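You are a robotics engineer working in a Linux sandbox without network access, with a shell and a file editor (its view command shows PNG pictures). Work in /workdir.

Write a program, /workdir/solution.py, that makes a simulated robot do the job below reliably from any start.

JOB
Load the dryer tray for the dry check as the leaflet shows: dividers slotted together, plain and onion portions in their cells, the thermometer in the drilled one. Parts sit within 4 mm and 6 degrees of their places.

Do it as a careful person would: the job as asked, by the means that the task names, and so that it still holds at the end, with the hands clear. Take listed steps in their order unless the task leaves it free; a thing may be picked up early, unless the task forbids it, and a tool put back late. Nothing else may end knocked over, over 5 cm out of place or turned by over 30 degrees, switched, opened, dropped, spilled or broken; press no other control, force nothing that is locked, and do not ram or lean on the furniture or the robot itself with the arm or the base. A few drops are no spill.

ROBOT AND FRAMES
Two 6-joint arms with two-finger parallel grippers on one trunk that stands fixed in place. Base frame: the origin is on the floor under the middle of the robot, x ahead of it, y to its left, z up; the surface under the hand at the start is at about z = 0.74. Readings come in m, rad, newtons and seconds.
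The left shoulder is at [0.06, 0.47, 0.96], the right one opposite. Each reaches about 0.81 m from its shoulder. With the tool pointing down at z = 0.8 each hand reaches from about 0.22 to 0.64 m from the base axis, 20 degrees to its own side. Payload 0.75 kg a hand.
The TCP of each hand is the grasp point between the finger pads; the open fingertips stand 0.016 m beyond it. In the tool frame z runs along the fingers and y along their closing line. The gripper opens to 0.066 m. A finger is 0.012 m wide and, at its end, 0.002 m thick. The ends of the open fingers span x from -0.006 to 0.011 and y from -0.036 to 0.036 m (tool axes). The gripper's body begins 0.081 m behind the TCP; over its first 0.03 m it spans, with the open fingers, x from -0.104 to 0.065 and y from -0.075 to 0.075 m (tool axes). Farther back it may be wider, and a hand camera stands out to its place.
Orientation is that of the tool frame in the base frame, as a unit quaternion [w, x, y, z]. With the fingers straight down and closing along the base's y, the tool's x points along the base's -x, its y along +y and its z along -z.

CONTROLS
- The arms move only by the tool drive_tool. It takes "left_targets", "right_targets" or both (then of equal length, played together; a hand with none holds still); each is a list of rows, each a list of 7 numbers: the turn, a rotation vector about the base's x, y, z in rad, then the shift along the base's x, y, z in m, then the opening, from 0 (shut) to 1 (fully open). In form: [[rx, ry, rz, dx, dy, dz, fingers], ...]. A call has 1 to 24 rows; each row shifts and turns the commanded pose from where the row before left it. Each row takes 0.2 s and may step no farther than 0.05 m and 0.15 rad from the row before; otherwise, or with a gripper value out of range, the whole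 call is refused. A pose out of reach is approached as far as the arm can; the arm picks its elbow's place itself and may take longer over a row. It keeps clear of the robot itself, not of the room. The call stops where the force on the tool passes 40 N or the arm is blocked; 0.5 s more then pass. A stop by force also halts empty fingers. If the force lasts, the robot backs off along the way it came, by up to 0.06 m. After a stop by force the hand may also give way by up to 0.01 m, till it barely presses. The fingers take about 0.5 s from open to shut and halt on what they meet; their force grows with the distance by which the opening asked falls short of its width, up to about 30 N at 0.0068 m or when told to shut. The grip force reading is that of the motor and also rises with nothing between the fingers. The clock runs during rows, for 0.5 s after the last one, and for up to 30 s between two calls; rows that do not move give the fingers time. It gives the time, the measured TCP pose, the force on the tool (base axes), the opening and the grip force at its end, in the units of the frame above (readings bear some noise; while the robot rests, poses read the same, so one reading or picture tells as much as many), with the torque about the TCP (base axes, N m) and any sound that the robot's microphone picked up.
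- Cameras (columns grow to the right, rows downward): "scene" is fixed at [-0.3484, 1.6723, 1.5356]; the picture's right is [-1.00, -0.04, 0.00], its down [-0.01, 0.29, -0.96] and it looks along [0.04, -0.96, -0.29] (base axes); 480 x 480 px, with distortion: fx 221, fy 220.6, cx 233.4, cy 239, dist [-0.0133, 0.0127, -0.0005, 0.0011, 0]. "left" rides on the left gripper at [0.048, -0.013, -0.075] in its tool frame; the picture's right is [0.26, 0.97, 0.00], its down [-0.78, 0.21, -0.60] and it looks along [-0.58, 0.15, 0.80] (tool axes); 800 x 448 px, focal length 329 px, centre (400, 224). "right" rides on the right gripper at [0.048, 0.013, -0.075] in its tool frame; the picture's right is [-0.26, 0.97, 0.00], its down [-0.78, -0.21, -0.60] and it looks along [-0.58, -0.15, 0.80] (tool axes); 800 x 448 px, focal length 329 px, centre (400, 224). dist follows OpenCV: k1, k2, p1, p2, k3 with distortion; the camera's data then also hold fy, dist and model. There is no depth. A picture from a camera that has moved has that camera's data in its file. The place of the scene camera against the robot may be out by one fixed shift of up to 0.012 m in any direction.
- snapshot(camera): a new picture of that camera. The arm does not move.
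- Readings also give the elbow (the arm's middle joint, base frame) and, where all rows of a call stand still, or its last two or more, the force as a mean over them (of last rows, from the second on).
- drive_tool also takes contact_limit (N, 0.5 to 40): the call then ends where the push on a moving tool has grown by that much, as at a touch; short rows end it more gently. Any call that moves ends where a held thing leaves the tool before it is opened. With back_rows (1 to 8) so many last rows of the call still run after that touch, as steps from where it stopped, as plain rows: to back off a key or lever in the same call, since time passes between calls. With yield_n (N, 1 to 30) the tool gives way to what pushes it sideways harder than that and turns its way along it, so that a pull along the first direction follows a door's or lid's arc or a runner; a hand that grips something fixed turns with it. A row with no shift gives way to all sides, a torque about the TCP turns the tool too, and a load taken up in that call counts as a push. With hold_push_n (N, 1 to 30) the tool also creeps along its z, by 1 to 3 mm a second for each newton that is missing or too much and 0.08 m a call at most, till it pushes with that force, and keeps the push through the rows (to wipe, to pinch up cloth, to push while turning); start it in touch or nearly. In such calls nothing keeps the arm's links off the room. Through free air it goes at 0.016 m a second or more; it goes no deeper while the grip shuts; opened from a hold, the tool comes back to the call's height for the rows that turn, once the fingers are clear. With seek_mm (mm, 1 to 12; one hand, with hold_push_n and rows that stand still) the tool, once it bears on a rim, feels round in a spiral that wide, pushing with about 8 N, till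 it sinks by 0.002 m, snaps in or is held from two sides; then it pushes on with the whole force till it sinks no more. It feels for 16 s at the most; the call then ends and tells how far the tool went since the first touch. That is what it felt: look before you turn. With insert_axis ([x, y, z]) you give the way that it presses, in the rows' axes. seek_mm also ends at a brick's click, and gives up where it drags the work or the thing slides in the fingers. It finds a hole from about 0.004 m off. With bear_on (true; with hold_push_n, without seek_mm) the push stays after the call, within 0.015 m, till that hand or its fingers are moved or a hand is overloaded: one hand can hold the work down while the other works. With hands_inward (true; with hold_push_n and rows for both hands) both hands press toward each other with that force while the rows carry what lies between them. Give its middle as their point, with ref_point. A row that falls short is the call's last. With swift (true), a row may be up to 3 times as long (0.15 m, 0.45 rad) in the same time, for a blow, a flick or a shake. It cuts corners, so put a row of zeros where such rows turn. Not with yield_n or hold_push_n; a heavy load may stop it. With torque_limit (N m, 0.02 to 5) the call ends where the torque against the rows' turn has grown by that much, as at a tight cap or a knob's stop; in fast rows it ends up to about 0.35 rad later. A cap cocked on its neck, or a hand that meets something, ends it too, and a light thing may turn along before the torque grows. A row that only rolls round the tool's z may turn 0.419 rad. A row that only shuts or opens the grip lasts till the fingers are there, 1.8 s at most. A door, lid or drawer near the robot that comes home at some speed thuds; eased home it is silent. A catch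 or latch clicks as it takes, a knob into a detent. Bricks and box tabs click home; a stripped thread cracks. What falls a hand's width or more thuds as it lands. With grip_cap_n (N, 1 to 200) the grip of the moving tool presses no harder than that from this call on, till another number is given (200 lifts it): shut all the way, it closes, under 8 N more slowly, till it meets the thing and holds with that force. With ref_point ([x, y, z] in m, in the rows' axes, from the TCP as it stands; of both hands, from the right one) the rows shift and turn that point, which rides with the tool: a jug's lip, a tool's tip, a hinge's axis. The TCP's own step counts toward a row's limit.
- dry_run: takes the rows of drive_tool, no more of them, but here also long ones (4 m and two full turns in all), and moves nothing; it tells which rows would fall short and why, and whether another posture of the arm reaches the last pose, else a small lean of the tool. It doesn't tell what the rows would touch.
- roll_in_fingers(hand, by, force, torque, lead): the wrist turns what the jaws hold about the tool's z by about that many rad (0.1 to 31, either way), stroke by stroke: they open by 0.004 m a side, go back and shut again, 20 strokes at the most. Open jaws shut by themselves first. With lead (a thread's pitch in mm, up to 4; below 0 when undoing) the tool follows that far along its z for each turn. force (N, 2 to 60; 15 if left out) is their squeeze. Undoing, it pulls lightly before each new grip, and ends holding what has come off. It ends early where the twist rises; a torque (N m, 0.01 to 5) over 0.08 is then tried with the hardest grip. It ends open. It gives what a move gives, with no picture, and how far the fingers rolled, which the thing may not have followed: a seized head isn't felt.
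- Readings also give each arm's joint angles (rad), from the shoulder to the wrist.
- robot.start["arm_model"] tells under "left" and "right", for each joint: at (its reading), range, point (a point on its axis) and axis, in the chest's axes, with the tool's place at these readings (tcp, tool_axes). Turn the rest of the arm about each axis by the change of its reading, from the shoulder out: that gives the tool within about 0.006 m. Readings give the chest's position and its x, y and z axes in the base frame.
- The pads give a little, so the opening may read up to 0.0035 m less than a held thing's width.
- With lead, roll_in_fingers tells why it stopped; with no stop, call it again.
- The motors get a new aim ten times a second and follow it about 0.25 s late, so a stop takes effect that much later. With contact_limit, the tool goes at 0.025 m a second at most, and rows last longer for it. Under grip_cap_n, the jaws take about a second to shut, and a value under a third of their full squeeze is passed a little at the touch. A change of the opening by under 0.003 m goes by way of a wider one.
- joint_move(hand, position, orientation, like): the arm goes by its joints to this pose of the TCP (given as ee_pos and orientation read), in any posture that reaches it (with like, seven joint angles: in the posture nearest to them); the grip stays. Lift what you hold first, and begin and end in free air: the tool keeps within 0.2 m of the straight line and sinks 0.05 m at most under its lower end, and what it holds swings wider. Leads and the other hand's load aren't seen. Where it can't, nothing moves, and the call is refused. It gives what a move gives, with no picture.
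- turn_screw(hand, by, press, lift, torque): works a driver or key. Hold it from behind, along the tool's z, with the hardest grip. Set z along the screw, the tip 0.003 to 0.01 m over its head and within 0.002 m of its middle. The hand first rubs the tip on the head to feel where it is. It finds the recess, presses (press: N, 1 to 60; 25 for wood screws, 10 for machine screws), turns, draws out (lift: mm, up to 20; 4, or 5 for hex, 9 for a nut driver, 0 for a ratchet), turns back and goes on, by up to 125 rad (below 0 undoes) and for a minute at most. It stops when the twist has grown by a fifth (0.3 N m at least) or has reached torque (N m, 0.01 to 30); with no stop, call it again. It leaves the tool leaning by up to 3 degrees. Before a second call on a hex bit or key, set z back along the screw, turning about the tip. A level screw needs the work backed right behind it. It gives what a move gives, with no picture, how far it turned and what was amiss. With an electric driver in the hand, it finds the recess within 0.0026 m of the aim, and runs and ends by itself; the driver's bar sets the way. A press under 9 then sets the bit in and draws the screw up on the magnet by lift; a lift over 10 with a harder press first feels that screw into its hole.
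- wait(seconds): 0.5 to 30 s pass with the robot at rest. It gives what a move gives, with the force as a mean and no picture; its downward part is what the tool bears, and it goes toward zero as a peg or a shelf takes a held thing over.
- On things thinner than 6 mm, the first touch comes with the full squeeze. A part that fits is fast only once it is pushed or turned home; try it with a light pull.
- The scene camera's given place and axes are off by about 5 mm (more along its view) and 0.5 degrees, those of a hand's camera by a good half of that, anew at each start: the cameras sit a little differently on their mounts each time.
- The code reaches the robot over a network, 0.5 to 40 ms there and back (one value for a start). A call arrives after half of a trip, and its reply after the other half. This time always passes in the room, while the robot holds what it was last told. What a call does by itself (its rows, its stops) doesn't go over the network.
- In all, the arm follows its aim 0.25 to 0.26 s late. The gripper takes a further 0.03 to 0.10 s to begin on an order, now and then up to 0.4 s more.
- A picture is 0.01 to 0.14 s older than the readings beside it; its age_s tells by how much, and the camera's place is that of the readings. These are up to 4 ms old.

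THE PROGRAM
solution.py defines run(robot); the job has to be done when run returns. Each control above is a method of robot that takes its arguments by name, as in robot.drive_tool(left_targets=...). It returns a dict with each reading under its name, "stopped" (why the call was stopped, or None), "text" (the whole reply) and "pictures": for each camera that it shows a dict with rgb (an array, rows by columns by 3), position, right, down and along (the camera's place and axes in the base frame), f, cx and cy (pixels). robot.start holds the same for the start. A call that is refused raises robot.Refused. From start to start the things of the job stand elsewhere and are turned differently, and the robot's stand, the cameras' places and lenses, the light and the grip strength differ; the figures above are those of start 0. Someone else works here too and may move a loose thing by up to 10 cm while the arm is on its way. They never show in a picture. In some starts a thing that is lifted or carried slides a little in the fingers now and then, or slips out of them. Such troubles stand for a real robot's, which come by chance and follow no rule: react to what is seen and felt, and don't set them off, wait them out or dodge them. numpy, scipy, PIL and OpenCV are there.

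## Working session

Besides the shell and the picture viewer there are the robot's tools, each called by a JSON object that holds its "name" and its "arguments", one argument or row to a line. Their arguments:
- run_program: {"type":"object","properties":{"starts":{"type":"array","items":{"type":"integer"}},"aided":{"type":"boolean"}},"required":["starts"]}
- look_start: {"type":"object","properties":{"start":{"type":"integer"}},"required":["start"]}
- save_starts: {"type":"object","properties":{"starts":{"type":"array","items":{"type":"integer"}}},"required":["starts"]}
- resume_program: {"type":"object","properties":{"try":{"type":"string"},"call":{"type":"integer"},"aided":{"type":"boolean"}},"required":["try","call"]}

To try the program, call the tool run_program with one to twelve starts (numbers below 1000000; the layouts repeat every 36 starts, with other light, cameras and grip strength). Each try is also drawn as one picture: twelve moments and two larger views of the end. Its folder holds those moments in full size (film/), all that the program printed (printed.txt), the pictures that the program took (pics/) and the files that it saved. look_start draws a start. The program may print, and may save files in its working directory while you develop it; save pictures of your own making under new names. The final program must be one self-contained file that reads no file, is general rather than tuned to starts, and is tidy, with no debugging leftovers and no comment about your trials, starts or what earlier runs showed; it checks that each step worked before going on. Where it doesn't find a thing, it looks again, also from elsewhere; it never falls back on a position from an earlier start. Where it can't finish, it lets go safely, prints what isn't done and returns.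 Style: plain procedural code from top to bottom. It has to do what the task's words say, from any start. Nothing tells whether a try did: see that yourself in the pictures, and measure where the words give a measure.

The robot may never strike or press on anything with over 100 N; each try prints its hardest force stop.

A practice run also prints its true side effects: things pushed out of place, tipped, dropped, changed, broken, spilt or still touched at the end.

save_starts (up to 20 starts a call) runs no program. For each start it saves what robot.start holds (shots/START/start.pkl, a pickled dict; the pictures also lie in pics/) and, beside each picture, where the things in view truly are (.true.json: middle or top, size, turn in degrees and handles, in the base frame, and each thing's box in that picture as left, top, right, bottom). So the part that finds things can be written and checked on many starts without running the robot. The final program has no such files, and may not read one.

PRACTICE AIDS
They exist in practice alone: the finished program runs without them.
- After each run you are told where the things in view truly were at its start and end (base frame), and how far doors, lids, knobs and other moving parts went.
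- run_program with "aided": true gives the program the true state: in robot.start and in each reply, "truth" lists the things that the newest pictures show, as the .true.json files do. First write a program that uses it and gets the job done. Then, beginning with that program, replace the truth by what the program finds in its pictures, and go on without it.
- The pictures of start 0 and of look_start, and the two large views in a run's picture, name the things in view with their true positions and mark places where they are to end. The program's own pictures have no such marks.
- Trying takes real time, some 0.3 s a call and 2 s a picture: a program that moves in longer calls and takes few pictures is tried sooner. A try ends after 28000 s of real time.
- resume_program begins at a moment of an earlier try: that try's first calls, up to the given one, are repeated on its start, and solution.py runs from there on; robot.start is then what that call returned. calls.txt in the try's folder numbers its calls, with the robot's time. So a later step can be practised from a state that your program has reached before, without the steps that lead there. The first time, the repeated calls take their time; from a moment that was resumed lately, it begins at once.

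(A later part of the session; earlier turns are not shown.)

```bash
cd /workdir && cat src/a_base.py src/b_arm.py src/c_things.py
```

```text
"""Load the dryer tray: dividers, portions and thermometer, in the leaflet's order."""
import itertools
from types import SimpleNamespace

import cv2
import numpy as np
from scipy.spatial.transform import Rotation

HANDS = ("left", "right")
UP = np.array([0.0, 0.0, 1.0])


class Trouble(Exception):
    """A step has failed."""


# ------------------------------------------------------------------ geometry

def turn(vector):
    return Rotation.from_rotvec(vector).as_matrix()


def turn_of(matrix):
    return Rotation.from_matrix(matrix).as_rotvec()


def frame(rotation, position):
    pose = np.eye(4)
    pose[:3, :3], pose[:3, 3] = rotation, position
    return pose


def shift(x=0.0, y=0.0, z=0.0):
    return frame(np.eye(3), (x, y, z))


def about(axis, angle):
    """A turn about the x (0), y (1) or z (2) axis, as a pose."""
    pose, i, j = np.eye(4), (axis + 1) % 3, (axis + 2) % 3
    pose[i, i] = pose[j, j] = np.cos(angle)
    pose[j, i], pose[i, j] = np.sin(angle), -np.sin(angle)
    return pose


def flat(x, y, z, yaw):
    return shift(x, y, z) @ about(2, yaw)


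def yaw_of(pose):
    return np.arctan2(pose[1, 0], pose[0, 0])


def inverse(pose):
    return frame(pose[:3, :3].T, -pose[:3, :3].T @ pose[:3, 3])


def place_of(pose, points):
    return np.asarray(points) @ pose[:3, :3].T + pose[:3, 3]


def nudged(pose, step):
    """The pose after a shift and a turn about its own origin, both in outer axes."""
    return frame(turn(step[3:]) @ pose[:3, :3], pose[:3, 3] + step[:3])


def step_between(a, b):
    return np.r_[b[:3, 3] - a[:3, 3], turn_of(b[:3, :3] @ a[:3, :3].T)]


def unit(vector):
    return vector / np.linalg.norm(vector, axis=-1, keepdims=True)


# ------------------------------------------------------------------ the arms

SHOULDER = (0.06, 0.47, 0.96)
ELBOW_OFFSET, UPPER_ARM, FOREARM, HAND_LENGTH = 0.0595, 0.3, 0.3, 0.2
JOINT_LOW = np.array([-2.0, -1.0, 0.5, -2.2, 0.25, -2.95])
JOINT_HIGH = np.array([2.0, 1.21, 2.6, 2.2, 2.1, 2.95])
STIFFNESS = np.array([43.0, 133.0, 227.0, 25.0, 85.0, 14.0])
STRETCHED_ELBOW, FULL_OPENING = 0.92, 0.066


def new_arm(name, start):
    """An arm's state. Offsets, base and mount are refined from its camera's pictures."""
    side = 1 if name == "left" else -1
    arm = SimpleNamespace(name=name, side=side, offsets=np.zeros(6), fingers=1.0,
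                          base=shift(SHOULDER[0], side * SHOULDER[1], SHOULDER[2]),
                          play=np.zeros(6), keenness=1.0)
    arm.given_base = arm.base.copy()
    read_arm(arm, start)
    picture = start["pictures"][name]
    axes = np.array([picture["right"], picture["down"], picture["along"]]).T
    arm.mount = inverse(tool_pose(arm)) @ frame(turn(turn_of(axes)), picture["position"])
    arm.given_mount = arm.mount.copy()
    arm.focal, arm.centre = picture["f"], np.array([picture["cx"], picture["cy"]]) - 0.5
    return arm


def chain(side, base, q):
    """The tool's pose, and each joint's axis and a point on it."""
    pose, axes, points = base, [], []
    links = (None, None, shift(ELBOW_OFFSET, 0, UPPER_ARM), shift(0, 0, FOREARM), None, None)
    for angle, axis, link in zip(q, (2, 1, 1, 2, 1, 2), links):
        sign = -side if axis == 2 else 1
        pose = (pose if link is None else pose @ link) @ about(axis, sign * angle)
        axes.append(sign * pose[:3, axis])
        points.append(pose[:3, 3])
    return pose @ shift(0, 0, HAND_LENGTH), np.array(axes), np.array(points)


def tool_pose(arm, q=None):
    """Where the tool truly is at these joint readings."""
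    return chain(arm.side, arm.base, (arm.q if q is None else q) + arm.offsets)[0]


def joints_for(arm, poses):
    """The joint readings that put the tool at a pose (or at each of many), or as near as the arm stretches."""
    local = np.moveaxis(inverse(arm.base) @ poses, (-2, -1), (0, 1))
    x, y, z = local[:3, 3] - HAND_LENGTH * local[:3, 2]
    chord, out = np.hypot(ELBOW_OFFSET, UPPER_ARM), np.hypot(x, y)
    crank, heading = np.arctan2(ELBOW_OFFSET, UPPER_ARM), np.arctan2(y, x)
    bend = np.arccos(np.clip((out**2 + z**2 - chord**2 - FOREARM**2) / (2 * chord * FOREARM), -1, 1))
    shoulder = np.arctan2(out, z) - crank - np.arctan2(FOREARM * np.sin(bend), chord + FOREARM * np.cos(bend))
    pitch = shoulder + bend + crank
    ahead = np.cos(heading) * local[0] + np.sin(heading) * local[1]
    across = np.cos(heading) * local[1] - np.sin(heading) * local[0]
    under, along = np.cos(pitch) * ahead - np.sin(pitch) * local[2], np.sin(pitch) * ahead + np.cos(pitch) * local[2]
    return np.stack([-arm.side * heading, shoulder, bend + crank, -arm.side * np.arctan2(across[2], under[2]),
                     np.arccos(np.clip(along[2], -1, 1)), -arm.side * np.arctan2(along[1], -along[0])],
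                    axis=-1) - arm.offsets


def joint_margin(arm, poses):
    """How far the joints stay from their limits at a pose (or at each of many); below zero it is out of reach."""
    q = joints_for(arm, poses)
    return np.minimum(q - JOINT_LOW, JOINT_HIGH - q).min(axis=-1)


def read_arm(arm, reply):
    q = np.delete(reply[arm.name + "_joint angles"], 2)
    pose, axes, points = chain(arm.side, arm.given_base, q)
    levers = np.cross(axes, pose[:3, 3] - points).T
    miss = reply[arm.name + "_ee_pos"] - pose[:3, 3]
    arm.q = q + levers.T @ np.linalg.solve(levers @ levers.T + 0.05 * np.eye(3), miss)
    arm.width = reply[arm.name + "_grip_width"]
    arm.force = np.array(reply[arm.name + "_force"])
    arm.torques = np.r_[np.cross(axes[:3], points[4] - points[:3]) @ arm.force,
                        axes[3:] @ reply[arm.name + "_ft_torque"]]


def half_play(q):
    """Half of the stretch over which friction holds each joint while its command moves."""
    stretch = UPPER_ARM * np.sin(q[1] + 0.2) + FOREARM * np.sin(q[1] + q[2])
    return np.array([0.0028, 0.0085 + 0.023 * stretch, 0.0068, 0.002, 0.0033, 0.0038])


def sag(q):
    """How far the joints rest from their commands, friction apart."""
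    return np.array([0, 0.018 + half_play(q)[1], -0.017, 0, 0.002, 0])


def commands_along(arm, path, relax):
    """Joint commands that make the joints follow the path: each reversal first takes up the play.
    With `relax`, a joint that pauses stops pulling against its friction."""
    play, last = np.clip(arm.play, -1, 1), arm.q
    commands = [last + arm.play * half_play(last) - sag(last)]
    for q in path:
        moving = np.abs(q - last) > 0.0009
        way = np.sign(q - last)
        play = np.where(moving, way * np.maximum(way * play, arm.keenness), play * (not relax))
        if len(commands) == 1 and len(path) > 1 and np.abs(play - arm.play).max() > 0.5:
            commands.append(last + play * half_play(last) - sag(last))
        last = np.where(moving, q, last)
        commands.append(last + play * half_play(last) - sag(last))
    return commands, play


def by_turns(w, paths):
    """What is left of the paths, in stairs on which a stretched arm moves its shoulder and its elbow by turns."""
    now = np.array([w.arms[hand].q for hand in paths])
    points = np.stack(list(paths.values()), axis=1)
    points, stairs = [now, *points[np.abs(points - now).sum(axis=(1, 2)).argmin():]], []
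        if min(a[:, 2].min(), b[:, 2].min()) > STRETCHED_ELBOW:
            stairs.append(b)
            continue
        steps = np.linspace(a, b, 2 + int(np.abs(b - a)[:, 2].max() / 0.025))
        for low, high in zip(steps, steps[1:]):
            corner = high.copy()
            corner[:, 1:3] = np.minimum(low, high)[:, 1:3]
            stairs += [corner, corner, high, high]
    return dict(zip(paths, np.stack(stairs, axis=1)))


def rows_for(arm, commands, fingers):
    poses = [chain(arm.side, arm.given_base, q)[0] for q in commands]
    steps = [step_between(a, b) for a, b in zip(poses, poses[1:])]
    return [[*map(float, step[3:]), *map(float, step[:3]), float(fingers)] for step in steps]


def split_long(rows):
    """Cut rows that step too far into equal parts, for all hands alike."""
    count = max(map(len, rows.values()))
    rows = {hand: [[0.0] * 6 + r[0][6:]] * (count - len(r)) + r for hand, r in rows.items()}
    result = {hand: [] for hand in rows}
    for i in range(count):
        parts = 1 + int(max(max(np.linalg.norm(r[i][:3]) / 0.149, np.linalg.norm(r[i][3:6]) / 0.049)
                            for r in rows.values()))
        for hand, r in rows.items():
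            result[hand] += [[value / parts for value in r[i][:6]] + r[i][6:]] * parts
    return result


def drive(w, rows, **options):
    """Play rows of any number and read the arms. A call that is stopped is a trouble."""
    for first in range(0, max(map(len, rows.values())), 24):
        reply = w.robot.drive_tool(**{hand + "_targets": r[first:first + 24] for hand, r in rows.items()}, **options)
        for arm in w.arms.values():
            read_arm(arm, reply)
        if reply["stopped"]:
            for arm in (w.arms[hand] for hand in rows):
                arm.play = np.clip(([0, 0.8, 0.2, 0, 0, 0] - arm.torques) / STIFFNESS / half_play(arm.q), -1, 1)
            raise Trouble("a move was stopped: " + reply["stopped"])


def follow(w, paths, rest=1, touching=False, relax=False):
    """Drive the hands along joint paths of equal length; what a touching hand falls short by stays as a push.

    In a stretched arm the friction of shoulder and elbow together can read as a force that stops the call.
    """
    plans = {hand: commands_along(w.arms[hand], path, relax) for hand, path in paths.items()}
    try:
        drive(w, split_long({hand: rows_for(w.arms[hand], commands + commands[-1:] * rest, w.arms[hand].fingers)
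                             for hand, (commands, _) in plans.items()}))
    except Trouble as stop:
        if relax or "force" not in str(stop) or all(w.arms[hand].q[2] > STRETCHED_ELBOW for hand in paths):
            raise
        note(w, "by turns", str(stop)[:60], [w.arms[hand].q[1:3].round(2).tolist() for hand in paths])
        return follow(w, by_turns(w, paths), rest, touching, relax=True)
    for hand, (_, play) in plans.items():
        arm = w.arms[hand]
        short = paths[hand][-1] - arm.q
        blocked = touching & (np.abs(short) > 0.004)
        arm.play = play + blocked * short / half_play(arm.q)


def without_reversal(arm, q):
    """Joints near q that spare the shoulder a small reversal, whose play would spoil a fine move."""
    back = arm.q[1] - q[1]
    if not 0 < back * np.clip(arm.play[1], -1, 1) < 0.012:
        return q
    pose, axes, points = chain(arm.side, arm.base, q + arm.offsets)
    effect = (np.c_[np.cross(axes, pose[:3, 3] - points), axes] * [1, 1, 0.3, 0.1, 0.1, 0.1]).T
    others = np.linalg.lstsq(np.delete(effect, 1, axis=1), -back * effect[:, 1], rcond=None)[0]
    return q + np.insert(others, 1, back)


def line(w, goals, pace=0.03, rest=1, touching=False):
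    """Move the tools in straight lines to their goals, by `pace` metres a row."""
    starts = {hand: tool_pose(w.arms[hand]) for hand in goals}
    steps = {hand: step_between(starts[hand], goal) for hand, goal in goals.items()}
    count = 1 + int(max(max(np.linalg.norm(s[:3]), np.linalg.norm(s[3:]) / 4) for s in steps.values()) / pace)
    paths = {}
    for hand in goals:
        arm = w.arms[hand]
        path = joints_for(arm, np.array([nudged(starts[hand], steps[hand] * (i + 1) / count) for i in range(count)]))
        path = np.clip(np.unwrap([arm.q, *path], axis=0)[1:], JOINT_LOW - 0.1, JOINT_HIGH + [0.1, 0.01, 0.1, 0.1, 0.1, 0.1])
        paths[hand] = [without_reversal(arm, q) for q in path] if pace < 0.015 else path
    follow(w, paths, rest, touching)


def miss_of(w, goals):
    return max((goal[:3, 3] - tool_pose(w.arms[hand])[:3, 3] for hand, goal in goals.items()), key=np.linalg.norm)


def raised(goals, height):
    return {hand: shift(z=height) @ goal for hand, goal in goals.items()}


def settle(w, goals, tolerance=0.0009, touching=False, axes=2):
    """Move to the goals slowly, and again while the tools stand beside them; after an overshoot, less keenly."""
    arms, before = [w.arms[hand] for hand in goals], np.zeros(axes)
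    try:
        for _ in range(6):
            line(w, goals, 0.008, touching=touching)
            miss = miss_of(w, goals)[:axes]
            if np.abs(miss).max() < tolerance:
                break
            for arm in arms:
                arm.keenness *= 0.6 if miss @ before < 0 else 1
            before = miss
    finally:
        for arm in arms:
            arm.keenness = 1.0


def travel(w, goals, arch=0.04, pace=0.04):
    """Move the tools in arches through free air; the wrists turn as their joints allow."""
    ends = {hand: joints_for(w.arms[hand], goal) for hand, goal in goals.items()}
    starts = {hand: tool_pose(w.arms[hand]) for hand in goals}
    count = 1 + int(max(max(np.linalg.norm(goals[hand][:3, 3] - starts[hand][:3, 3]),
                            np.abs(ends[hand] - w.arms[hand].q).max() / 3) for hand in goals) / pace)
    paths = {hand: [] for hand in goals}
    for (hand, goal), i in itertools.product(goals.items(), range(count)):
        arm, part = w.arms[hand], (i + 1) / count
        q = arm.q + part * (ends[hand] - arm.q)
        pose = tool_pose(arm, q)
        pose[:3, 3] = starts[hand][:3, 3] + part * (goal[:3, 3] - starts[hand][:3, 3])
        pose[2, 3] += min(arch, 0.02 * (i + 1), 0.02 * (count - 1 - i))
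        paths[hand].append(joints_for(arm, pose) if joint_margin(arm, pose) > -0.02 else q)
    follow(w, paths, rest=2)


def set_fingers(w, hands, width):
    for hand in hands:
        w.arms[hand].fingers = min(width / FULL_OPENING, 1.0)
    drive(w, {hand: [[0.0] * 6 + [w.arms[hand].fingers]] for hand in hands})


# ------------------------------------------------------------------ the things

TABLE_TOP, BOARD_TOP, TRAY_FLOOR = 0.740, 0.748, 0.751
PITCH, NOTCH = 0.0984, 0.005
NOTCHES = PITCH * np.array([-1.5, -0.5, 0.5, 1.5])


def block(length, width, height, x=0.0, z=0.0, y=0.0):
    """A box as its lowest and highest corner."""
    half = np.array([length, width, height]) / 2
    return np.array([[x, y, z] - half, [x, y, z] + half])


def divider_blocks(length, foot, notches, notched_side):
    """A strip with a foot at each end and notches of half its height."""
    inner = length / 2 - 0.003
    cuts = [-inner] + [x + side * NOTCH / 2 for x in notches for side in (-1, 1)] + [inner]
    return ([block(2 * inner, 0.003, 0.008, z=-0.004 * notched_side)]
            + [block(b - a, 0.003, 0.008, (a + b) / 2, 0.004 * notched_side) for a, b in zip(cuts[::2], cuts[1::2])]
            + [block(0.003, foot, 0.016, end * (inner + 0.0015)) for end in (-1, 1)])


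def kind(size, blocks, colour, ground=None, rounding=0.0, rough=0.0002, spacing=0.008, solids=None):
    """A kind of thing: the rounded blocks that make its outline, its colour, the colour behind its edges,
    their roughness, and the solids that it fills."""
    return SimpleNamespace(size=np.array(size), blocks=blocks, colour=colour, ground=ground, rounding=rounding,
                           rough=rough, spacing=spacing, solids=np.array(blocks if solids is None else solids))


TRAY_SOLIDS = ([block(0.5, 0.19, 0.003, z=-0.009)] + [block(0.52, 0.006, 0.02, y=y) for y in (-0.0985, 0.0985)]
               + [block(0.006, 0.2, 0.02, x=x) for x in (-0.2565, 0.2565)])
KINDS = {
    "board": kind((0.9, 0.375, 0.008), [block(0.9, 0.375, 0.008)], "green", "grey", rough=0.0005),
    "tray": kind((0.52, 0.204, 0.021), [block(0.5168, 0.2006, 0.0001, z=0.0089)], "grey", "green", 0.0012, 0.0005,
                 solids=TRAY_SOLIDS),
    "long": kind((0.498, 0.04, 0.016), divider_blocks(0.498, 0.04, NOTCHES, 1), "blue", spacing=0.0035),
    "cross": kind((0.183, 0.016, 0.016), divider_blocks(0.183, 0.016, [0.0], -1), "blue", spacing=0.0025),
    "portion": kind((0.09, 0.058, 0.022), [block(0.0803, 0.0484, 0.015, z=0.0005)], "brown", None, 0.0038,
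                    0.0008, 0.003, [block(0.088, 0.056, 0.022)]),
    "thermometer": kind((0.03, 0.03, 0.073), [], "steel", solids=[block(0.027, 0.027, 0.009),
                                                                  block(0.003, 0.003, 0.032, z=-0.0205)]),
    "stand": kind((0.044, 0.044, 0.026), [], "dark", solids=[block(0.04, 0.04, 0.006, z=-0.01), block(0.019, 0.019, 0.026)]),
    "fingers": kind((0, 0, 0), [], "dark", rough=0.00005),
}
FINGER_EDGES = np.array([[[0.00884, -0.00069, 0.016], [0.01634, 0.01418, -0.02]],
                         [[0.00233, -0.00215, 0.016], [-0.01402, 0.00236, -0.03]]])
FINGER_HULLS = [[(0.0068, 0, 0.017), (0.0068, 0.002, 0.017), (-0.005, 0, 0.017), (0.021, 0.021, -0.038),
                 (0.018, 0, -0.038), (-0.02, 0.001, -0.06), (-0.02, 0.026, -0.06)],
                [(x, y, z) for x, z in ((0.015, -0.035), (0.027, -0.047), (0.03, -0.06), (0, -0.07))
                 for y in (0.001, 0.023)]]
CORNERS = np.array(list(itertools.product((-0.5, 0.5), repeat=3)))


def new_thing(name, pose, hand=None):
    """A thing's pose is in the base frame or, while a hand holds it, in that hand's tool frame."""
    return SimpleNamespace(name=name, sort=name, kind=KINDS[name], pose=pose, hand=hand, in_tray=False,
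                           shown=0, seen=0.0, ends_seen=0.0, sighting=0.0, handled=0, inspected=True, tolerance=0.003)


def the(w, sort):
    return next((thing for thing in w.things if thing.sort == sort), None)


def surroundings(w):
    """The bin and the leaflet that stand behind the board, as boxes with their poses."""
    board = flat(*w.board.pose[:2, 3], TABLE_TOP, yaw_of(w.board.pose) % np.pi - np.pi / 2)
    return [(board, block(0.3, 0.37, 0.16, x=0.38, y=0.07)), (board, block(0.24, 0.43, 0.16, x=0.38, y=0.07)),
            (board, block(0.24, 0.36, 0.28, x=0.38, y=0.07)),
            (board @ shift(0.205, -0.38) @ about(1, np.pi / 6), block(0.2, 0.47, 0.4, x=0.1, z=0.12))]


def move_to(w, thing, pose):
    """Note a thing's new pose; the tray takes its contents along."""
    if thing.name == "tray":
        for other in w.things:
            if other.in_tray:
                other.pose = pose @ inverse(thing.pose) @ other.pose
    thing.pose = pose


def where(w, thing):
    return thing.pose if thing.hand is None else tool_pose(w.arms[thing.hand]) @ thing.pose


def over_tray(w, x, y):
    return (np.abs(place_of(inverse(w.tray.pose), (x, y, 0))[:2]) < w.tray.kind.size[:2] / 2).all()


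def resting(w, name, x, y, yaw):
    """The pose of a thing that lies in the tray, on the board, on the table or aslant across the board's edge."""
    size, board = KINDS[name].size, w.board.pose
    if over_tray(w, x, y):
        return flat(x, y, TRAY_FLOOR + size[2] / 2, yaw)
    beyond = np.abs(place_of(inverse(board), (x, y, 0))[:2]) - w.board.kind.size[:2] / 2
    axis = int(beyond.argmax())
    outward = board[:3, axis] * np.sign(board[:2, axis] @ ((x, y) - board[:2, 3]))
    extent = np.abs(outward @ about(2, yaw)[:3, :2]) @ size[:2] / 2
    if beyond[axis] <= 0:
        return flat(x, y, BOARD_TOP + size[2] / 2, yaw)
    if beyond[axis] >= extent:
        return flat(x, y, TABLE_TOP + size[2] / 2, yaw)
    slope = (BOARD_TOP - TABLE_TOP) / (beyond[axis] + extent)
    return nudged(flat(x, y, TABLE_TOP + slope * extent + size[2] / 2, yaw),
                  np.r_[0, 0, 0, np.cross(UP, outward) * min(slope, 0.25)])
```

```bash
cd /workdir && cat src/ef_thermo.py src/f_plan.py
```

```text
# ------------------------------------------------------------------ finding the thermometer

DIAL_RADIUS, DIAL_HALF, STEM_RADIUS, STEM_END = 0.0144, 0.0045, 0.0013, 0.0365


def clear_of_known(w, view, others=()):
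    """A mask of the pixels that show neither the fingers, nor a known thing, nor the board's edge, nor other boxes."""
    mask, camera, parts = clear_of_fingers(view), camera_in(view), np.linspace(0, 1, 9)
    rim = [block(0.9, 0.001, 0.008, y=y) for y in (-0.1875, 0.1875)] + [block(0.001, 0.375, 0.008, x=x)
                                                                        for x in (-0.45, 0.45)]
    boxes = [*others, *((w.board.pose, edge) for edge in rim)]
    boxes += [(pose_in(w, view, thing), solid) for thing in w.things[1:] if thing.name != "thermometer"
              for solid in thing.kind.solids]
    for pose, (low, high) in boxes:
        points = low - 0.002 + np.array(list(itertools.product(parts, parts, (0, 1)))) * (high - low + 0.004)
        pixels, depths = pixels_of(view.arm, camera, place_of(pose, points))
        if (depths > 0.02).sum() > 2:
            cv2.fillConvexPoly(mask, cv2.convexHull(np.int32(pixels[depths > 0.02])), 0)
    return cv2.erode(mask, np.ones((3, 3), np.uint8))


def edge_field(view, blur):
    """Each pixel's edge as a vector: its length up to one for strength, its angle twice the edge's."""
    logs = cv2.GaussianBlur(np.log(np.float32(view.rgb) + 12), (0, 0), blur)
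    x, y = cv2.Sobel(logs, -1, 1, 0) / 8, cv2.Sobel(logs, -1, 0, 1) / 8
    field = np.dstack([(x * x - y * y).sum(axis=2), (2 * x * y).sum(axis=2)])
    slope = np.sqrt(np.linalg.norm(field, axis=2, keepdims=True)) + 1e-6
    return field / (slope * (slope + np.float32(0.06 / blur)))


def thermometer_outline(eye, middles, axes):
    """For many poses: points on the dial's and the stem's edges, their directions, and which are visible."""
    sight = eye - middles
    above = (sight * axes).sum(axis=1)[:, None]
    toward = unit(sight - above * axes + 1e-9)
    middles, axes, toward = middles[:, None], axes[:, None], toward[:, None]
    across = np.cross(axes, toward)
    angles = np.linspace(0, 2 * np.pi, 14, endpoint=False)[:, None]
    out, tangent = np.cos(angles) * toward + np.sin(angles) * across, np.cos(angles) * across - np.sin(angles) * toward
    depths = np.linspace(DIAL_HALF + 0.003, STEM_END - 0.003, 8)
    aside = np.linalg.norm(sight - above * axes[:, 0], axis=1)[:, None]
    shown = (above < 0) | ((depths - DIAL_HALF) * aside > DIAL_RADIUS * (above + depths))
    parts = []
    for side in (-1, 1):
        parts += [(middles + side * DIAL_HALF * axes + DIAL_RADIUS * out, tangent,
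                   (side * above > DIAL_HALF) | (np.cos(angles.T) * aside > DIAL_RADIUS)),
                  (middles - depths[:, None] * axes + side * STEM_RADIUS * across, axes.repeat(8, axis=1), shown),
                  (middles + side * DIAL_RADIUS * across + [[-0.002], [0.002]] * axes, axes.repeat(2, axis=1),
                   (aside > np.abs(above) / 2).repeat(2, axis=1))]
    return [np.concatenate(part, axis=1) for part in zip(*parts)]


def edge_match(view, field, middles, axes):
    """How well the picture's edges bear out each of many poses of the thermometer, and how much of it is in view."""
    camera = inverse(camera_in(view))
    points, directions, visible = thermometer_outline(np.zeros(3), place_of(camera, middles), axes @ camera[:3, :3].T)
    slopes = points[..., :2] / np.maximum(points[..., 2:], 0.01)
    x, y = np.moveaxis(unit(directions[..., :2] - slopes * directions[..., 2:] + 1e-9), -1, 0)
    edges = sample(field, view.arm.centre + view.arm.focal * slopes)
    match = edges[..., 0] * (y * y - x * x) - edges[..., 1] * 2 * x * y
    return (visible * match).mean(axis=1), (visible * edges.any(axis=2)).mean(axis=1)


def match_thermometer(views, masks, middles, axes, restrain):
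    """Breed the best of many guesses at the dial's middle and axis; `restrain` mends them and gives their costs.

    Returns the best one's score, the share of its edges in view that match, and its pose.
    """
    chance = np.random.default_rng(0)
    for blur, spreads in ((1.8, (0.002, 0.0015)), (1.3, (0.0012, 0.0009, 0.0006)), (0.9, (0.0004, 0.0002, 0.0001))):
        fields = [edge_field(view, blur) * (mask[..., None] > 0) for view, mask in zip(views, masks)]
        for spread in spreads:
            costs = restrain(middles, axes)
            scores, shown = np.mean([edge_match(*pair, middles, axes) for pair in zip(views, fields)], axis=0)
            best = np.argsort(costs - scores)[:10 + int(40000 * spread)]
            parents = chance.choice(best, 800)
            middles = np.r_[middles[best], middles[parents] + chance.normal(0, spread, (800, 3))]
            axes = np.r_[axes[best], unit(axes[parents] + chance.normal(0, 50 * spread, (800, 3)))]
    pose = flat(*middles[0], np.arctan2(axes[0, 1], axes[0, 0])) @ about(1, np.arccos(np.clip(axes[0, 2], -1, 1)))
    return scores[best[0]], scores[best[0]] / (shown[best[0]] + 0.05), pose


def match_again(w, views, thing, doubt):
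    """Update the thermometer near where it is thought to be; the doubt is along its holder's axes."""
    holder = np.eye(4) if thing.hand is None else tool_pose(w.arms[thing.hand])
    expected, chance = holder @ thing.pose, np.random.default_rng(0)
    middle, axis, inward = expected[:3, 3], expected[:3, 2], holder[:3, :3]

    def restrain(middles, axes):
        steps = np.clip(np.c_[(middles - middle) @ inward, np.cross(axis, axes) @ inward] / doubt, -3, 3)
        middles[:] = middle + (steps * doubt)[:, :3] @ inward.T
        axes[:] = unit(axis + np.cross((steps * doubt)[:, 3:] @ inward.T, axis))
        return 0.004 * (steps**2).sum(axis=1)

    guesses = chance.normal(0, 1.3 * doubt, (5000, 6))
    _, thing.seen, pose = match_thermometer(views, [clear_of_fingers(view) for view in views], middle + guesses[:, :3] @ inward.T,
                                            unit(axis + np.cross(guesses[:, 3:] @ inward.T, axis)), restrain)
    step = np.r_[pose[:3, 3] - middle, np.cross(axis, pose[:3, 2])]
    thing.pose, thing.ends_seen = inverse(holder) @ nudged(expected, step), 1.0
    w.measured = [SimpleNamespace(view=view, thermometer=True) for view in views]  # dev


def dial_height(tilt):
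    """How high the dial's middle is over the surface that it rests on."""
    return DIAL_RADIUS * np.sin(tilt) + DIAL_HALF * np.abs(np.cos(tilt))


def match_lying(w, views, masks, spot, reach):
    """Match a thermometer that lies near a spot: flat on its face, on its side, or propped on an edge."""
    def rest(middles, axes, least, most):
        """Keep the tilts between two bounds, and the dials' lowest points near the surface under them."""
        tilts = np.clip(np.arccos(axes[:, 2]), *np.radians([least, most]))
        axes[:] = np.c_[np.sin(tilts)[:, None] * unit(axes[:, :2]), np.cos(tilts)]
        beyond = (np.abs(place_of(inverse(w.board.pose), middles)[:, :2]) - w.board.kind.size[:2] / 2).max(axis=1)
        floor = np.clip(middles[:, 2] - dial_height(tilts), np.where(beyond < -DIAL_RADIUS, BOARD_TOP, TABLE_TOP) - 0.001,
                        np.where(beyond < DIAL_RADIUS, BOARD_TOP, TABLE_TOP) + 0.001 + heap)
        middles[:, 2] = floor + dial_height(tilts)
        return 0

    chance, results, heap = np.random.default_rng(0), [], 0.025 * over_tray(w, *spot[:2])
    for least, most, count, favour in ((179.9, 180, 1500, 1.1), (45, 110, 9000, 1.0), (110, 175, 4000, 0.9)):
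        tilts, yaws = np.radians(chance.uniform(least, most, count)), chance.uniform(0, 2 * np.pi, count)
        middles = spot + chance.uniform((-reach, -reach, -0.016), (reach, reach, 0.009 + heap), (count, 3))
        axes = np.c_[np.sin(tilts) * np.cos(yaws), np.sin(tilts) * np.sin(yaws), np.cos(tilts)]
        score, share, pose = match_thermometer(views, masks, middles, axes, lambda m, a: rest(m, a, least, most))
        results.append((favour * score, share, pose))
    w.results = results  # dev
    return max(results, key=lambda result: result[0])


def centre_on_hole(view, portion):
    """Shift a picture's camera so that the drilled portion's hole lies where it shows. Returns whether it shows."""
    grid = np.stack(np.meshgrid(*[np.arange(-0.018, 0.0181, 0.0005)] * 2, [0.011]), axis=-1)[:, :, 0]
    pixels = pixels_of(view.arm, camera_in(view), place_of(portion.pose, grid.reshape(-1, 3)))[0].reshape(73, 73, 2)
    red, free = sample(view.rgb, pixels)[..., 0], sample(clear_of_fingers(view), pixels) > 250
    if free.mean() < 0.5:
        return False
    dark = np.float32(ramp(red / np.median(red[free]), 0.5, 0.3)) * free
    spot = grid[cv2.minMaxLoc(cv2.GaussianBlur(dark, (0, 0), 7))[3][::-1]]
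    near = np.linalg.norm(grid - spot, axis=2) < 0.008
    if (dark * near).sum() < 200 or free[near].mean() < 0.9:
        return False
    view.slack[:2] -= portion.pose[:2, :2] @ np.average(grid[near], axis=0, weights=dark[near])[:2]
    return True


def odd_spots(w, views, count):
    """The spots with the most edges that nothing known explains, or where something covers a loaded portion."""
    strengths = [255 * ramp(np.linalg.norm(edge_field(view, 1.2), axis=2), 0.15, 0.45) for view in views]
    masks = [clear_of_known(w, view, surroundings(w)) for view in views]
    plan = np.nan_to_num(plan_view(views, strengths, masks, BOARD_TOP + 0.004))
    plan *= area_of(plan, shift(0.1) @ w.board.pose, np.array([1.17, 0.59, 0]))
    covered = np.nan_to_num(1 - colour_plan(views, "brown", TRAY_FLOOR + 0.024))
    for thing in w.things:
        if thing.name == "portion" and thing.in_tray:
            plan += covered * area_of(plan, thing.pose, thing.kind.size - 0.012)
    plan = cv2.GaussianBlur(plan, (0, 0), 0.009 / CELL)
    spots = []
    for _ in range(count):
        cell = cv2.minMaxLoc(plan)[3]
        cv2.circle(plan, cell, int(0.04 / CELL), 0, -1)
        spots.append(np.r_[WORK_AREA[0] + CELL * np.array(cell), BOARD_TOP + 0.008])
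    return spots


def best_views(views, point, count):
    return sorted(views, key=lambda view: -sight_quality(view, point))[:count]


def sight_quality(view, point):
    """How well a picture shows a point: more for near and steep, zero if it is out of sight."""
    camera = camera_in(view)
    pixels, depths = pixels_of(view.arm, camera, point + 0.012 * CORNERS * (2, 2, 0))
    sight = camera[:3, 3] - point
    shown = (sample(clear_of_fingers(view), pixels) > 250) & (depths > 0.03)
    return shown.mean() ** 2 * sight[2] / np.linalg.norm(sight) ** 3


# ------------------------------------------------------------------ choosing grips and viewpoints

FINGERTIP, PINCH = 0.016, 0.010
HOVER, CLOSE, ENTRY = 0.062, 0.04, 0.022
CARRY_HEIGHT, MEETING_HEIGHT, LONGEST_TURN = 0.835, 0.99, 2.8
OPENINGS = {"portion": FULL_OPENING, "cross": 0.02, "long": 0.02, "tray": 0.02, "stem": 0.018, "dial": 0.046, "side": 0}
SEATED, LET_SINK, SLANTED_GRIP = 0.0293, 0.0065, about(1, np.pi - 0.52) @ shift(z=0.008 - FINGERTIP)
TWO_HANDED = ("long", "tray")
BODY_POINTS = np.array(list(itertools.product(np.linspace(-0.104, 0.065, 9), np.linspace(-0.075, 0.075, 7),
                                              (-0.081, -0.111))))
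HAND_POINTS = np.vstack([BODY_POINTS, BODY_POINTS * (0.7, 0.9, 2)])


def finger_points(width):
    return np.array([(x * (0.007 + 0.2 * depth) + 0.001, side * (width / 2 + out * (0.002 + 0.41 * depth)),
                      FINGERTIP - depth) for depth in (0, 0.005, 0.01, 0.016, 0.024, 0.035, 0.05)
                     for x in (-1, -0.33, 0.33, 1) for side in (-1, 1) for out in (0, 1)])


def hand_boxes(tool, width):
    """A gripper's fingers, body and wrist, as boxes with their poses."""
    return [(tool, block(0.05, width + 0.05, 0.07, x=0.005, z=-0.046)),
            (tool, block(0.169, 0.15, 0.03, x=-0.0195, z=-0.096)), (tool, block(0.14, 0.13, 0.15, x=0.01, z=-0.186))]


def boxes_of(things):
    return [(thing.pose, solid) for thing in things if thing.hand is None for solid in thing.kind.solids]


def room_boxes(w, left_out=None):
    """The table, what stands behind the board, and the things, as boxes with their poses."""
    return ([(np.eye(4), block(4, 4, 0.2, z=TABLE_TOP - 0.1))] + surroundings(w)
            + boxes_of(thing for thing in w.things if thing is not left_out))


def obstacles(boxes):
    """Boxes as their inverse poses and half sizes."""
    return (np.array([inverse(pose @ shift(*corners.mean(axis=0))) for pose, corners in boxes]),
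            np.array([(corners[1] - corners[0]) / 2 for _, corners in boxes]))


def clearance(around, points):
    """The least distance from the points to the obstacles; below zero they are inside."""
    poses, halves = around
    beyond = np.abs(points @ poses[:, :3, :3].transpose(0, 2, 1) + poses[:, None, :3, 3]) - halves[:, None]
    return (np.linalg.norm(np.maximum(beyond, 0), axis=2) + np.minimum(beyond.max(axis=2), 0)).min()


def crowding(around, tool, width):
    """A cost for the gripper's coming too near to anything at this pose."""
    return (max(0, 0.004 - clearance(around, place_of(tool, finger_points(width)))) * 1500
            + max(0, 0.012 - clearance(around, place_of(tool, BODY_POINTS))) * 2000)


def drawn_back(tools, height):
    """Tool poses drawn back from a grip till they are this much higher, with the grip well in the camera's view."""
    tools, aside = tools.copy(), 0.014
    depths = (height - aside * tools[..., 2:3, 0]) / tools[..., 2:3, 2]
    tools[..., :3, 3] += aside * tools[..., :3, 0] + depths * tools[..., :3, 2]
    return tools


def lifted(pose, height=CARRY_HEIGHT):
    return shift(z=height - pose[2, 3]) @ pose


def pinches(spots):
    """Grips across a thing's y at spots (x, y, lowest point of the fingers, cost) and at any lean:
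    the tool's poses in the thing's frame, and their costs."""
    tools, costs = [], []
    for (x, y, z, cost), flip, lean in itertools.product(spots, (0, np.pi), np.radians(np.arange(-35, 51, 5))):
        height = z + (FINGERTIP - PINCH) * np.cos(lean) + 0.007 * abs(np.sin(lean))
        tools.append(flat(x, y, height, flip) @ about(1, np.pi - lean) @ shift(z=-PINCH))
        costs.append(cost)
    return np.array(tools), np.array(costs)


def round_grips(spots, angles):
    """Grips across the thermometer's axis at spots (z, depth in the fingers, cost), from all sides and at these angles
    (degrees, cost) to that axis: the tool's poses in its frame, and their costs."""
    choices = list(itertools.product(spots, angles, np.radians(np.arange(0, 360, 15))))
    return (np.array([flat(0, 0, z, spin) @ about(1, np.radians(angle)) @ shift(z=depth - FINGERTIP)
                      for (z, depth, _), (angle, _), spin in choices]),
            np.array([spot[2] + angle[1] for spot, angle, _ in choices]))


def pokes(x, y):
    """Shut fingers with their tips at a spot beside a thing, from all sides and at any lean:
    the tool's poses in its frame, and their costs."""
    choices = list(itertools.product((-0.004, -0.001, 0.002), np.radians(np.arange(0, 360, 15)),
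                                     np.radians(np.arange(0, 51, 5))))
    return (np.array([flat(x, y, z + 0.007 * np.sin(lean), heading) @ about(1, np.pi - lean) @ shift(z=-FINGERTIP)
                      for z, heading, lean in choices]), np.array([300 * (z + 0.004) for z, _, _ in choices]))


def both_ways(offsets):
    return sorted({sign * offset for offset in offsets for sign in (-1, 1)})


GRIPS = {
    "portion": pinches([(x, 0, z, 5000 * x**2 + 200 * (z + 0.006)) for x in both_ways((0, 0.008, 0.016, 0.026, 0.033, 0.039))
                        for z in (-0.006, -0.001)]),
    "cross": pinches([(x, 0, z, 1200 * x**2 + 450 * (z + 0.004)) for x in both_ways((0.017, 0.023, 0.03, 0.04, 0.05, 0.06))
                      for z in (-0.004, 0.0015)]),
    "long": pinches([(x, 0, -0.004, 10 * abs(abs(x) - 0.19)) for x in both_ways((0.11, 0.19, 0.215))]),
    "tray": pinches([(x, -0.098, 0.001, 10 * abs(abs(x) - 0.2)) for x in both_ways((0.1, 0.2, 0.22))]),
    "stem": round_grips([(-0.027, 0.007, 0), (-0.022, 0.004, 1), (-0.018, 0.003, 2)],
                        [(angle, (angle / 80) ** 4) for angle in range(-100, 101, 10)]),
    "dial": round_grips([(0, 0.008, 0), (0, 0.003, 1)], [(angle, 0) for angle in range(0, 360, 10)]),
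}


def plan_grip(thing, part, start, goal, arm, around, limit, choices=None):
    """The cheapest grip with which an arm takes a thing by this part from the start to the goal: its cost and pose."""
    tools, costs = choices or GRIPS[part]
    for pose in (start, goal):
        heights = (pose @ tools)[:, 2, :3]
        leans = np.arctan2(-heights[:, 0], -heights[:, 2])
        costs = np.where(np.abs(leans - 0.13) < 0.92, costs + 2 * (leans - 0.1) ** 2 + 10 * heights[:, 1] ** 2, np.inf)
    tools, costs = tools[costs < limit], costs[costs < limit]
    way = [nudged(start, share * step_between(start, goal)) for share in np.linspace(0, 1, 7)]
    way = [start, *(way if part in ("tray", "side") else map(lifted, way)), goal]
    q = joints_for(arm, np.array([drawn_back(start @ tools, HOVER), *(pose @ tools for pose in way),
                                  drawn_back(goal @ tools, HOVER)]))
    margins = np.minimum(q - JOINT_LOW, JOINT_HIGH - q).min(axis=(0, 2))
    usable = (margins > 0) & (np.abs(np.diff(q, axis=0)).max(axis=(0, 2)) < 1.2)
    if part in TWO_HANDED:
        usable &= (tools[:, :3, 3] @ start[1, :3]) * arm.side > 0
    costs = costs + 20 * np.maximum(0.12 - margins, 0) + 5 * np.maximum(STRETCHED_ELBOW - 0.07 - q[..., 2].min(axis=0), 0)
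    costs, best = np.where(usable, costs, np.inf), None
    for i in np.argsort(costs)[:150]:
        if costs[i] >= limit:
            break
        cost = costs[i] + sum(crowding(around, pose @ tools[i], OPENINGS[part])
                              for pose in ([start] if part == "tray" else [start, goal]))
        if part in ("stem", "side"):
            cost += 2 * crowding(obstacles([(np.eye(4), thing.kind.solids[0])]), tools[i], OPENINGS[part])
        if cost < limit:
            limit, best = cost, (cost, tools[i])
    return best


def new_plan(thing, part, grips, end, cost):
    """How to move a thing: the part to hold it by, the tools' poses in its frame by hand, its end pose and the cost."""
    return SimpleNamespace(thing=thing, part=part, grips=grips, end=end, cost=cost)


def plan_move(w, thing, start, goal=None, limit=25.0):
    """The cheapest plan to move a thing or, without a goal, to lift it. Dividers and portions may end
    either way round, and a portion may be gripped a little rolled, which reaches farther."""
    around, best = obstacles(room_boxes(w, thing)), None
    rolls = (0, -0.11, 0.11, -0.2, 0.2) if thing.name == "portion" else [0]
    parts = ("stem", "dial") if thing.name == "thermometer" else [thing.name]
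    holders, flips = [HANDS] if thing.name in TWO_HANDED else list(zip(HANDS)), (0, np.pi)
    if goal is None or thing.name == "thermometer":
        flips = [0]
    elif thing.name in TWO_HANDED or np.linalg.norm(goal[:3, 3] - start[:3, 3]) < 0.02 and abs(goal[:3, 0] @ start[:3, 0]) > 0.8:
        flips = [np.pi * (goal[:3, 0] @ start[:3, 0] < 0)]
    for roll, part, flip, hands in itertools.product(rolls, parts, flips, holders):
        choices = about(0, roll) @ GRIPS[part][0], GRIPS[part][1] + 200 * roll**2
        end = start if goal is None else goal @ about(2, flip)
        grips = [plan_grip(thing, part, start, end, w.arms[hand], around, limit, choices) for hand in hands]
        if all(grips) and np.linalg.norm(step_between(start, end)[3:]) < LONGEST_TURN:
            limit = max(cost for cost, _ in grips)
            best = new_plan(thing, part, {hand: tool for hand, (_, tool) in zip(hands, grips)}, end, limit)
    return best


def body_points(thing, pose):
    """Points in the lower half of a thing at this pose."""
    return place_of(pose, list(itertools.product(np.linspace(-0.5, 0.5, 9), (-0.5, 0, 0.5), (-0.5, 0))) * thing.kind.size)


def plan_push(w, thing):
    """The cheapest push beside one end of a portion that turns it about its other end till it can be gripped.
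    A push toward the robot costs more, as the portion may catch on the board's edge."""
    start, best, limit = flat(*thing.pose[:3, 3], yaw_of(thing.pose)), None, 80.0
    around, hand = obstacles(room_boxes(w, thing)), "left" if thing.pose[1, 3] > w.tray.pose[1, 3] else "right"
    room = min(clearance(around, body_points(thing, start)), 0.002) - 0.002
    for x, y, out in itertools.product((-1, 1), (-1, 1), (0.04, 0.049)):
        choices = pokes(0.035 * x, out * y)
        for angle in (0.35, 0.6, 0.85, 1.1):
            end = start @ shift(-0.04 * x) @ about(2, -x * y * angle) @ shift(0.04 * x)
            if clearance(around, body_points(thing, end)) < room:
                break
            stroke = place_of(end, (0.035 * x, (out - 0.007) * y, 0)) - place_of(start, (0.035 * x, out * y, 0))
            push = plan_grip(thing, "side", start, shift(*stroke) @ start, w.arms[hand], around, 45, choices)
            cost = push and push[0] + 1000 * (out - 0.04) + 15 * (stroke[0] < 0)
            grip = push and plan_move(w, thing, resting(w, thing.name, *end[:2, 3], yaw_of(end)), None, (limit - cost) / 2)
            if grip:
                limit = cost + 2 * grip.cost
                best = new_plan(thing, "side", {hand: inverse(thing.pose) @ start @ push[1]}, end, limit)
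                best.stroke = stroke
    return best


def plan_offer(w, thing, start):
    """The left hand's best grip on the stem of the thermometer where it lies."""
    best = plan_grip(thing, "stem", start, start, w.arms["left"], obstacles(room_boxes(w, thing)), 25)
    return best and new_plan(thing, "stem", {"left": best[1]}, start, best[0])


def plan_entry(w, thing, portion):
    """The right hand's grip on the dial for standing the thermometer in a portion. It slants, to see the stem,
    and leaves the joints room for a thermometer that leans."""
    def margin(goal):
        tools = np.array([goal @ about(1, lean) @ SLANTED_GRIP for lean in (-0.2, 0, 0.2)])
        return min(joint_margin(w.arms["right"], np.r_[tools, drawn_back(tools, HOVER)]).min(), 0.12)

    place = place_of(portion.pose, (0, 0, SEATED + LET_SINK))
    goal = max((flat(*place, heading) for heading in np.radians([10, 0, 20, -10, 30, -20])), key=margin)
    if margin(goal) < -0.1:
        raise Trouble("the hole is out of reach")
    return new_plan(thing, "dial", {"right": SLANTED_GRIP}, goal, 0)


def meeting_cost(left, right):
    """A cost for the hand that holds the stem and the one that takes the dial coming too near to each other."""
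    others = place_of(right, np.vstack([finger_points(2 * DIAL_RADIUS), finger_points(OPENINGS["dial"])]))
    fingers = np.linalg.norm(place_of(left, finger_points(2 * STEM_RADIUS))[:, None] - others, axis=2).min()
    bodies = min(clearance(obstacles(hand_boxes(a, OPENINGS["dial"])), place_of(b, HAND_POINTS))
                 for a, b in ((left, right), (right, left)))
    return 600 * max(0, 0.008 - fingers) + 500 * max(0, 0.045 - bodies) if bodies > 0.02 else np.inf


def posture_costs(arm, tools):
    """Costs for holding these poses in the air: for joints near their limits, a twisted wrist or a low hand."""
    margins = np.minimum(joint_margin(arm, tools), joint_margin(arm, tools @ shift(z=-HOVER)))
    twist = ((joints_for(arm, tools)[:, 3:] - (0, 1.3, 0)) ** 2).sum(axis=1)
    lowest = (HAND_POINTS @ tools[:, 2, :3].T).min(axis=0) + tools[:, 2, 3]
    costs = 20 * np.maximum(0.25 - margins, 0) + 0.3 * twist + tools[:, 2, 2]
    return np.where((margins > 0.03) & (lowest > TABLE_TOP + 0.11), costs, np.inf)


def plan_meeting(w, stem_grip, dial_grip):
    """Poses in which the left hand holds out the thermometer by its stem and the right one takes its dial."""
    spins = np.array([about(2, spin) for spin in np.radians(np.arange(0, 360, 15))])
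    nearness = [meeting_cost(stem_grip, spin @ dial_grip) for spin in spins]
    nearness, limit, best = np.array([np.roll(nearness, i) for i in range(len(spins))]), np.inf, None
    for heading, tilt in itertools.product(np.radians(np.arange(-150, -29, 15)), np.radians(np.arange(45, 136, 15))):
        poses = flat(w.tray.pose[0, 3] - 0.18, 0, MEETING_HEIGHT, heading) @ about(1, tilt) @ spins
        costs = (nearness + posture_costs(w.arms["left"], poses @ stem_grip)[:, None]
                 + posture_costs(w.arms["right"], poses @ dial_grip))
        if costs.min() < limit:
            left, right = np.unravel_index(costs.argmin(), costs.shape)
            limit, best = costs.min(), (poses[left] @ stem_grip, poses[right] @ dial_grip)
    if best is None:
        raise Trouble("the hands cannot meet")
    note(w, "meeting", limit, meeting_cost(*best))
    return best


def viewpoint(w, arm, target, heading, tilt, distance, others=()):
    """A free pose from which an arm's camera sees the target past the fingertips, as nearly as can be along
    this heading, tilt from the vertical and distance. Other boxes may be in the way. Returns its cost, too."""
    sight = arm.mount[:3, :3] @ unit(np.array([0, -0.38, 1]))
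    changes = np.array(list(itertools.product(np.radians(np.arange(-180, 180, 15)),
                                              np.radians(np.arange(-50, 21, 10)), (0, 0.04, 0.08, 0.14))))
    tools = np.array([flat(*target, heading + swing) @ about(1, np.pi + 0.26 - tilt - lean)
                      @ shift(*-(arm.mount[:3, 3] + (distance + farther) * sight)) for swing, lean, farther in changes])
    costs = np.abs(changes) @ (1, 1.3, 8) + 4 * np.maximum(STRETCHED_ELBOW - joints_for(arm, tools)[:, 2], 0)
    costs = np.where(joint_margin(arm, tools) > 0.03, costs, np.inf)
    around = obstacles(room_boxes(w) + list(others))
    for i in np.argsort(costs)[:np.isfinite(costs).sum()]:
        if clearance(around, place_of(tools[i], np.vstack([finger_points(FULL_OPENING), HAND_POINTS]))) > 0.025:
            return costs[i], tools[i]
    return np.inf, None
```

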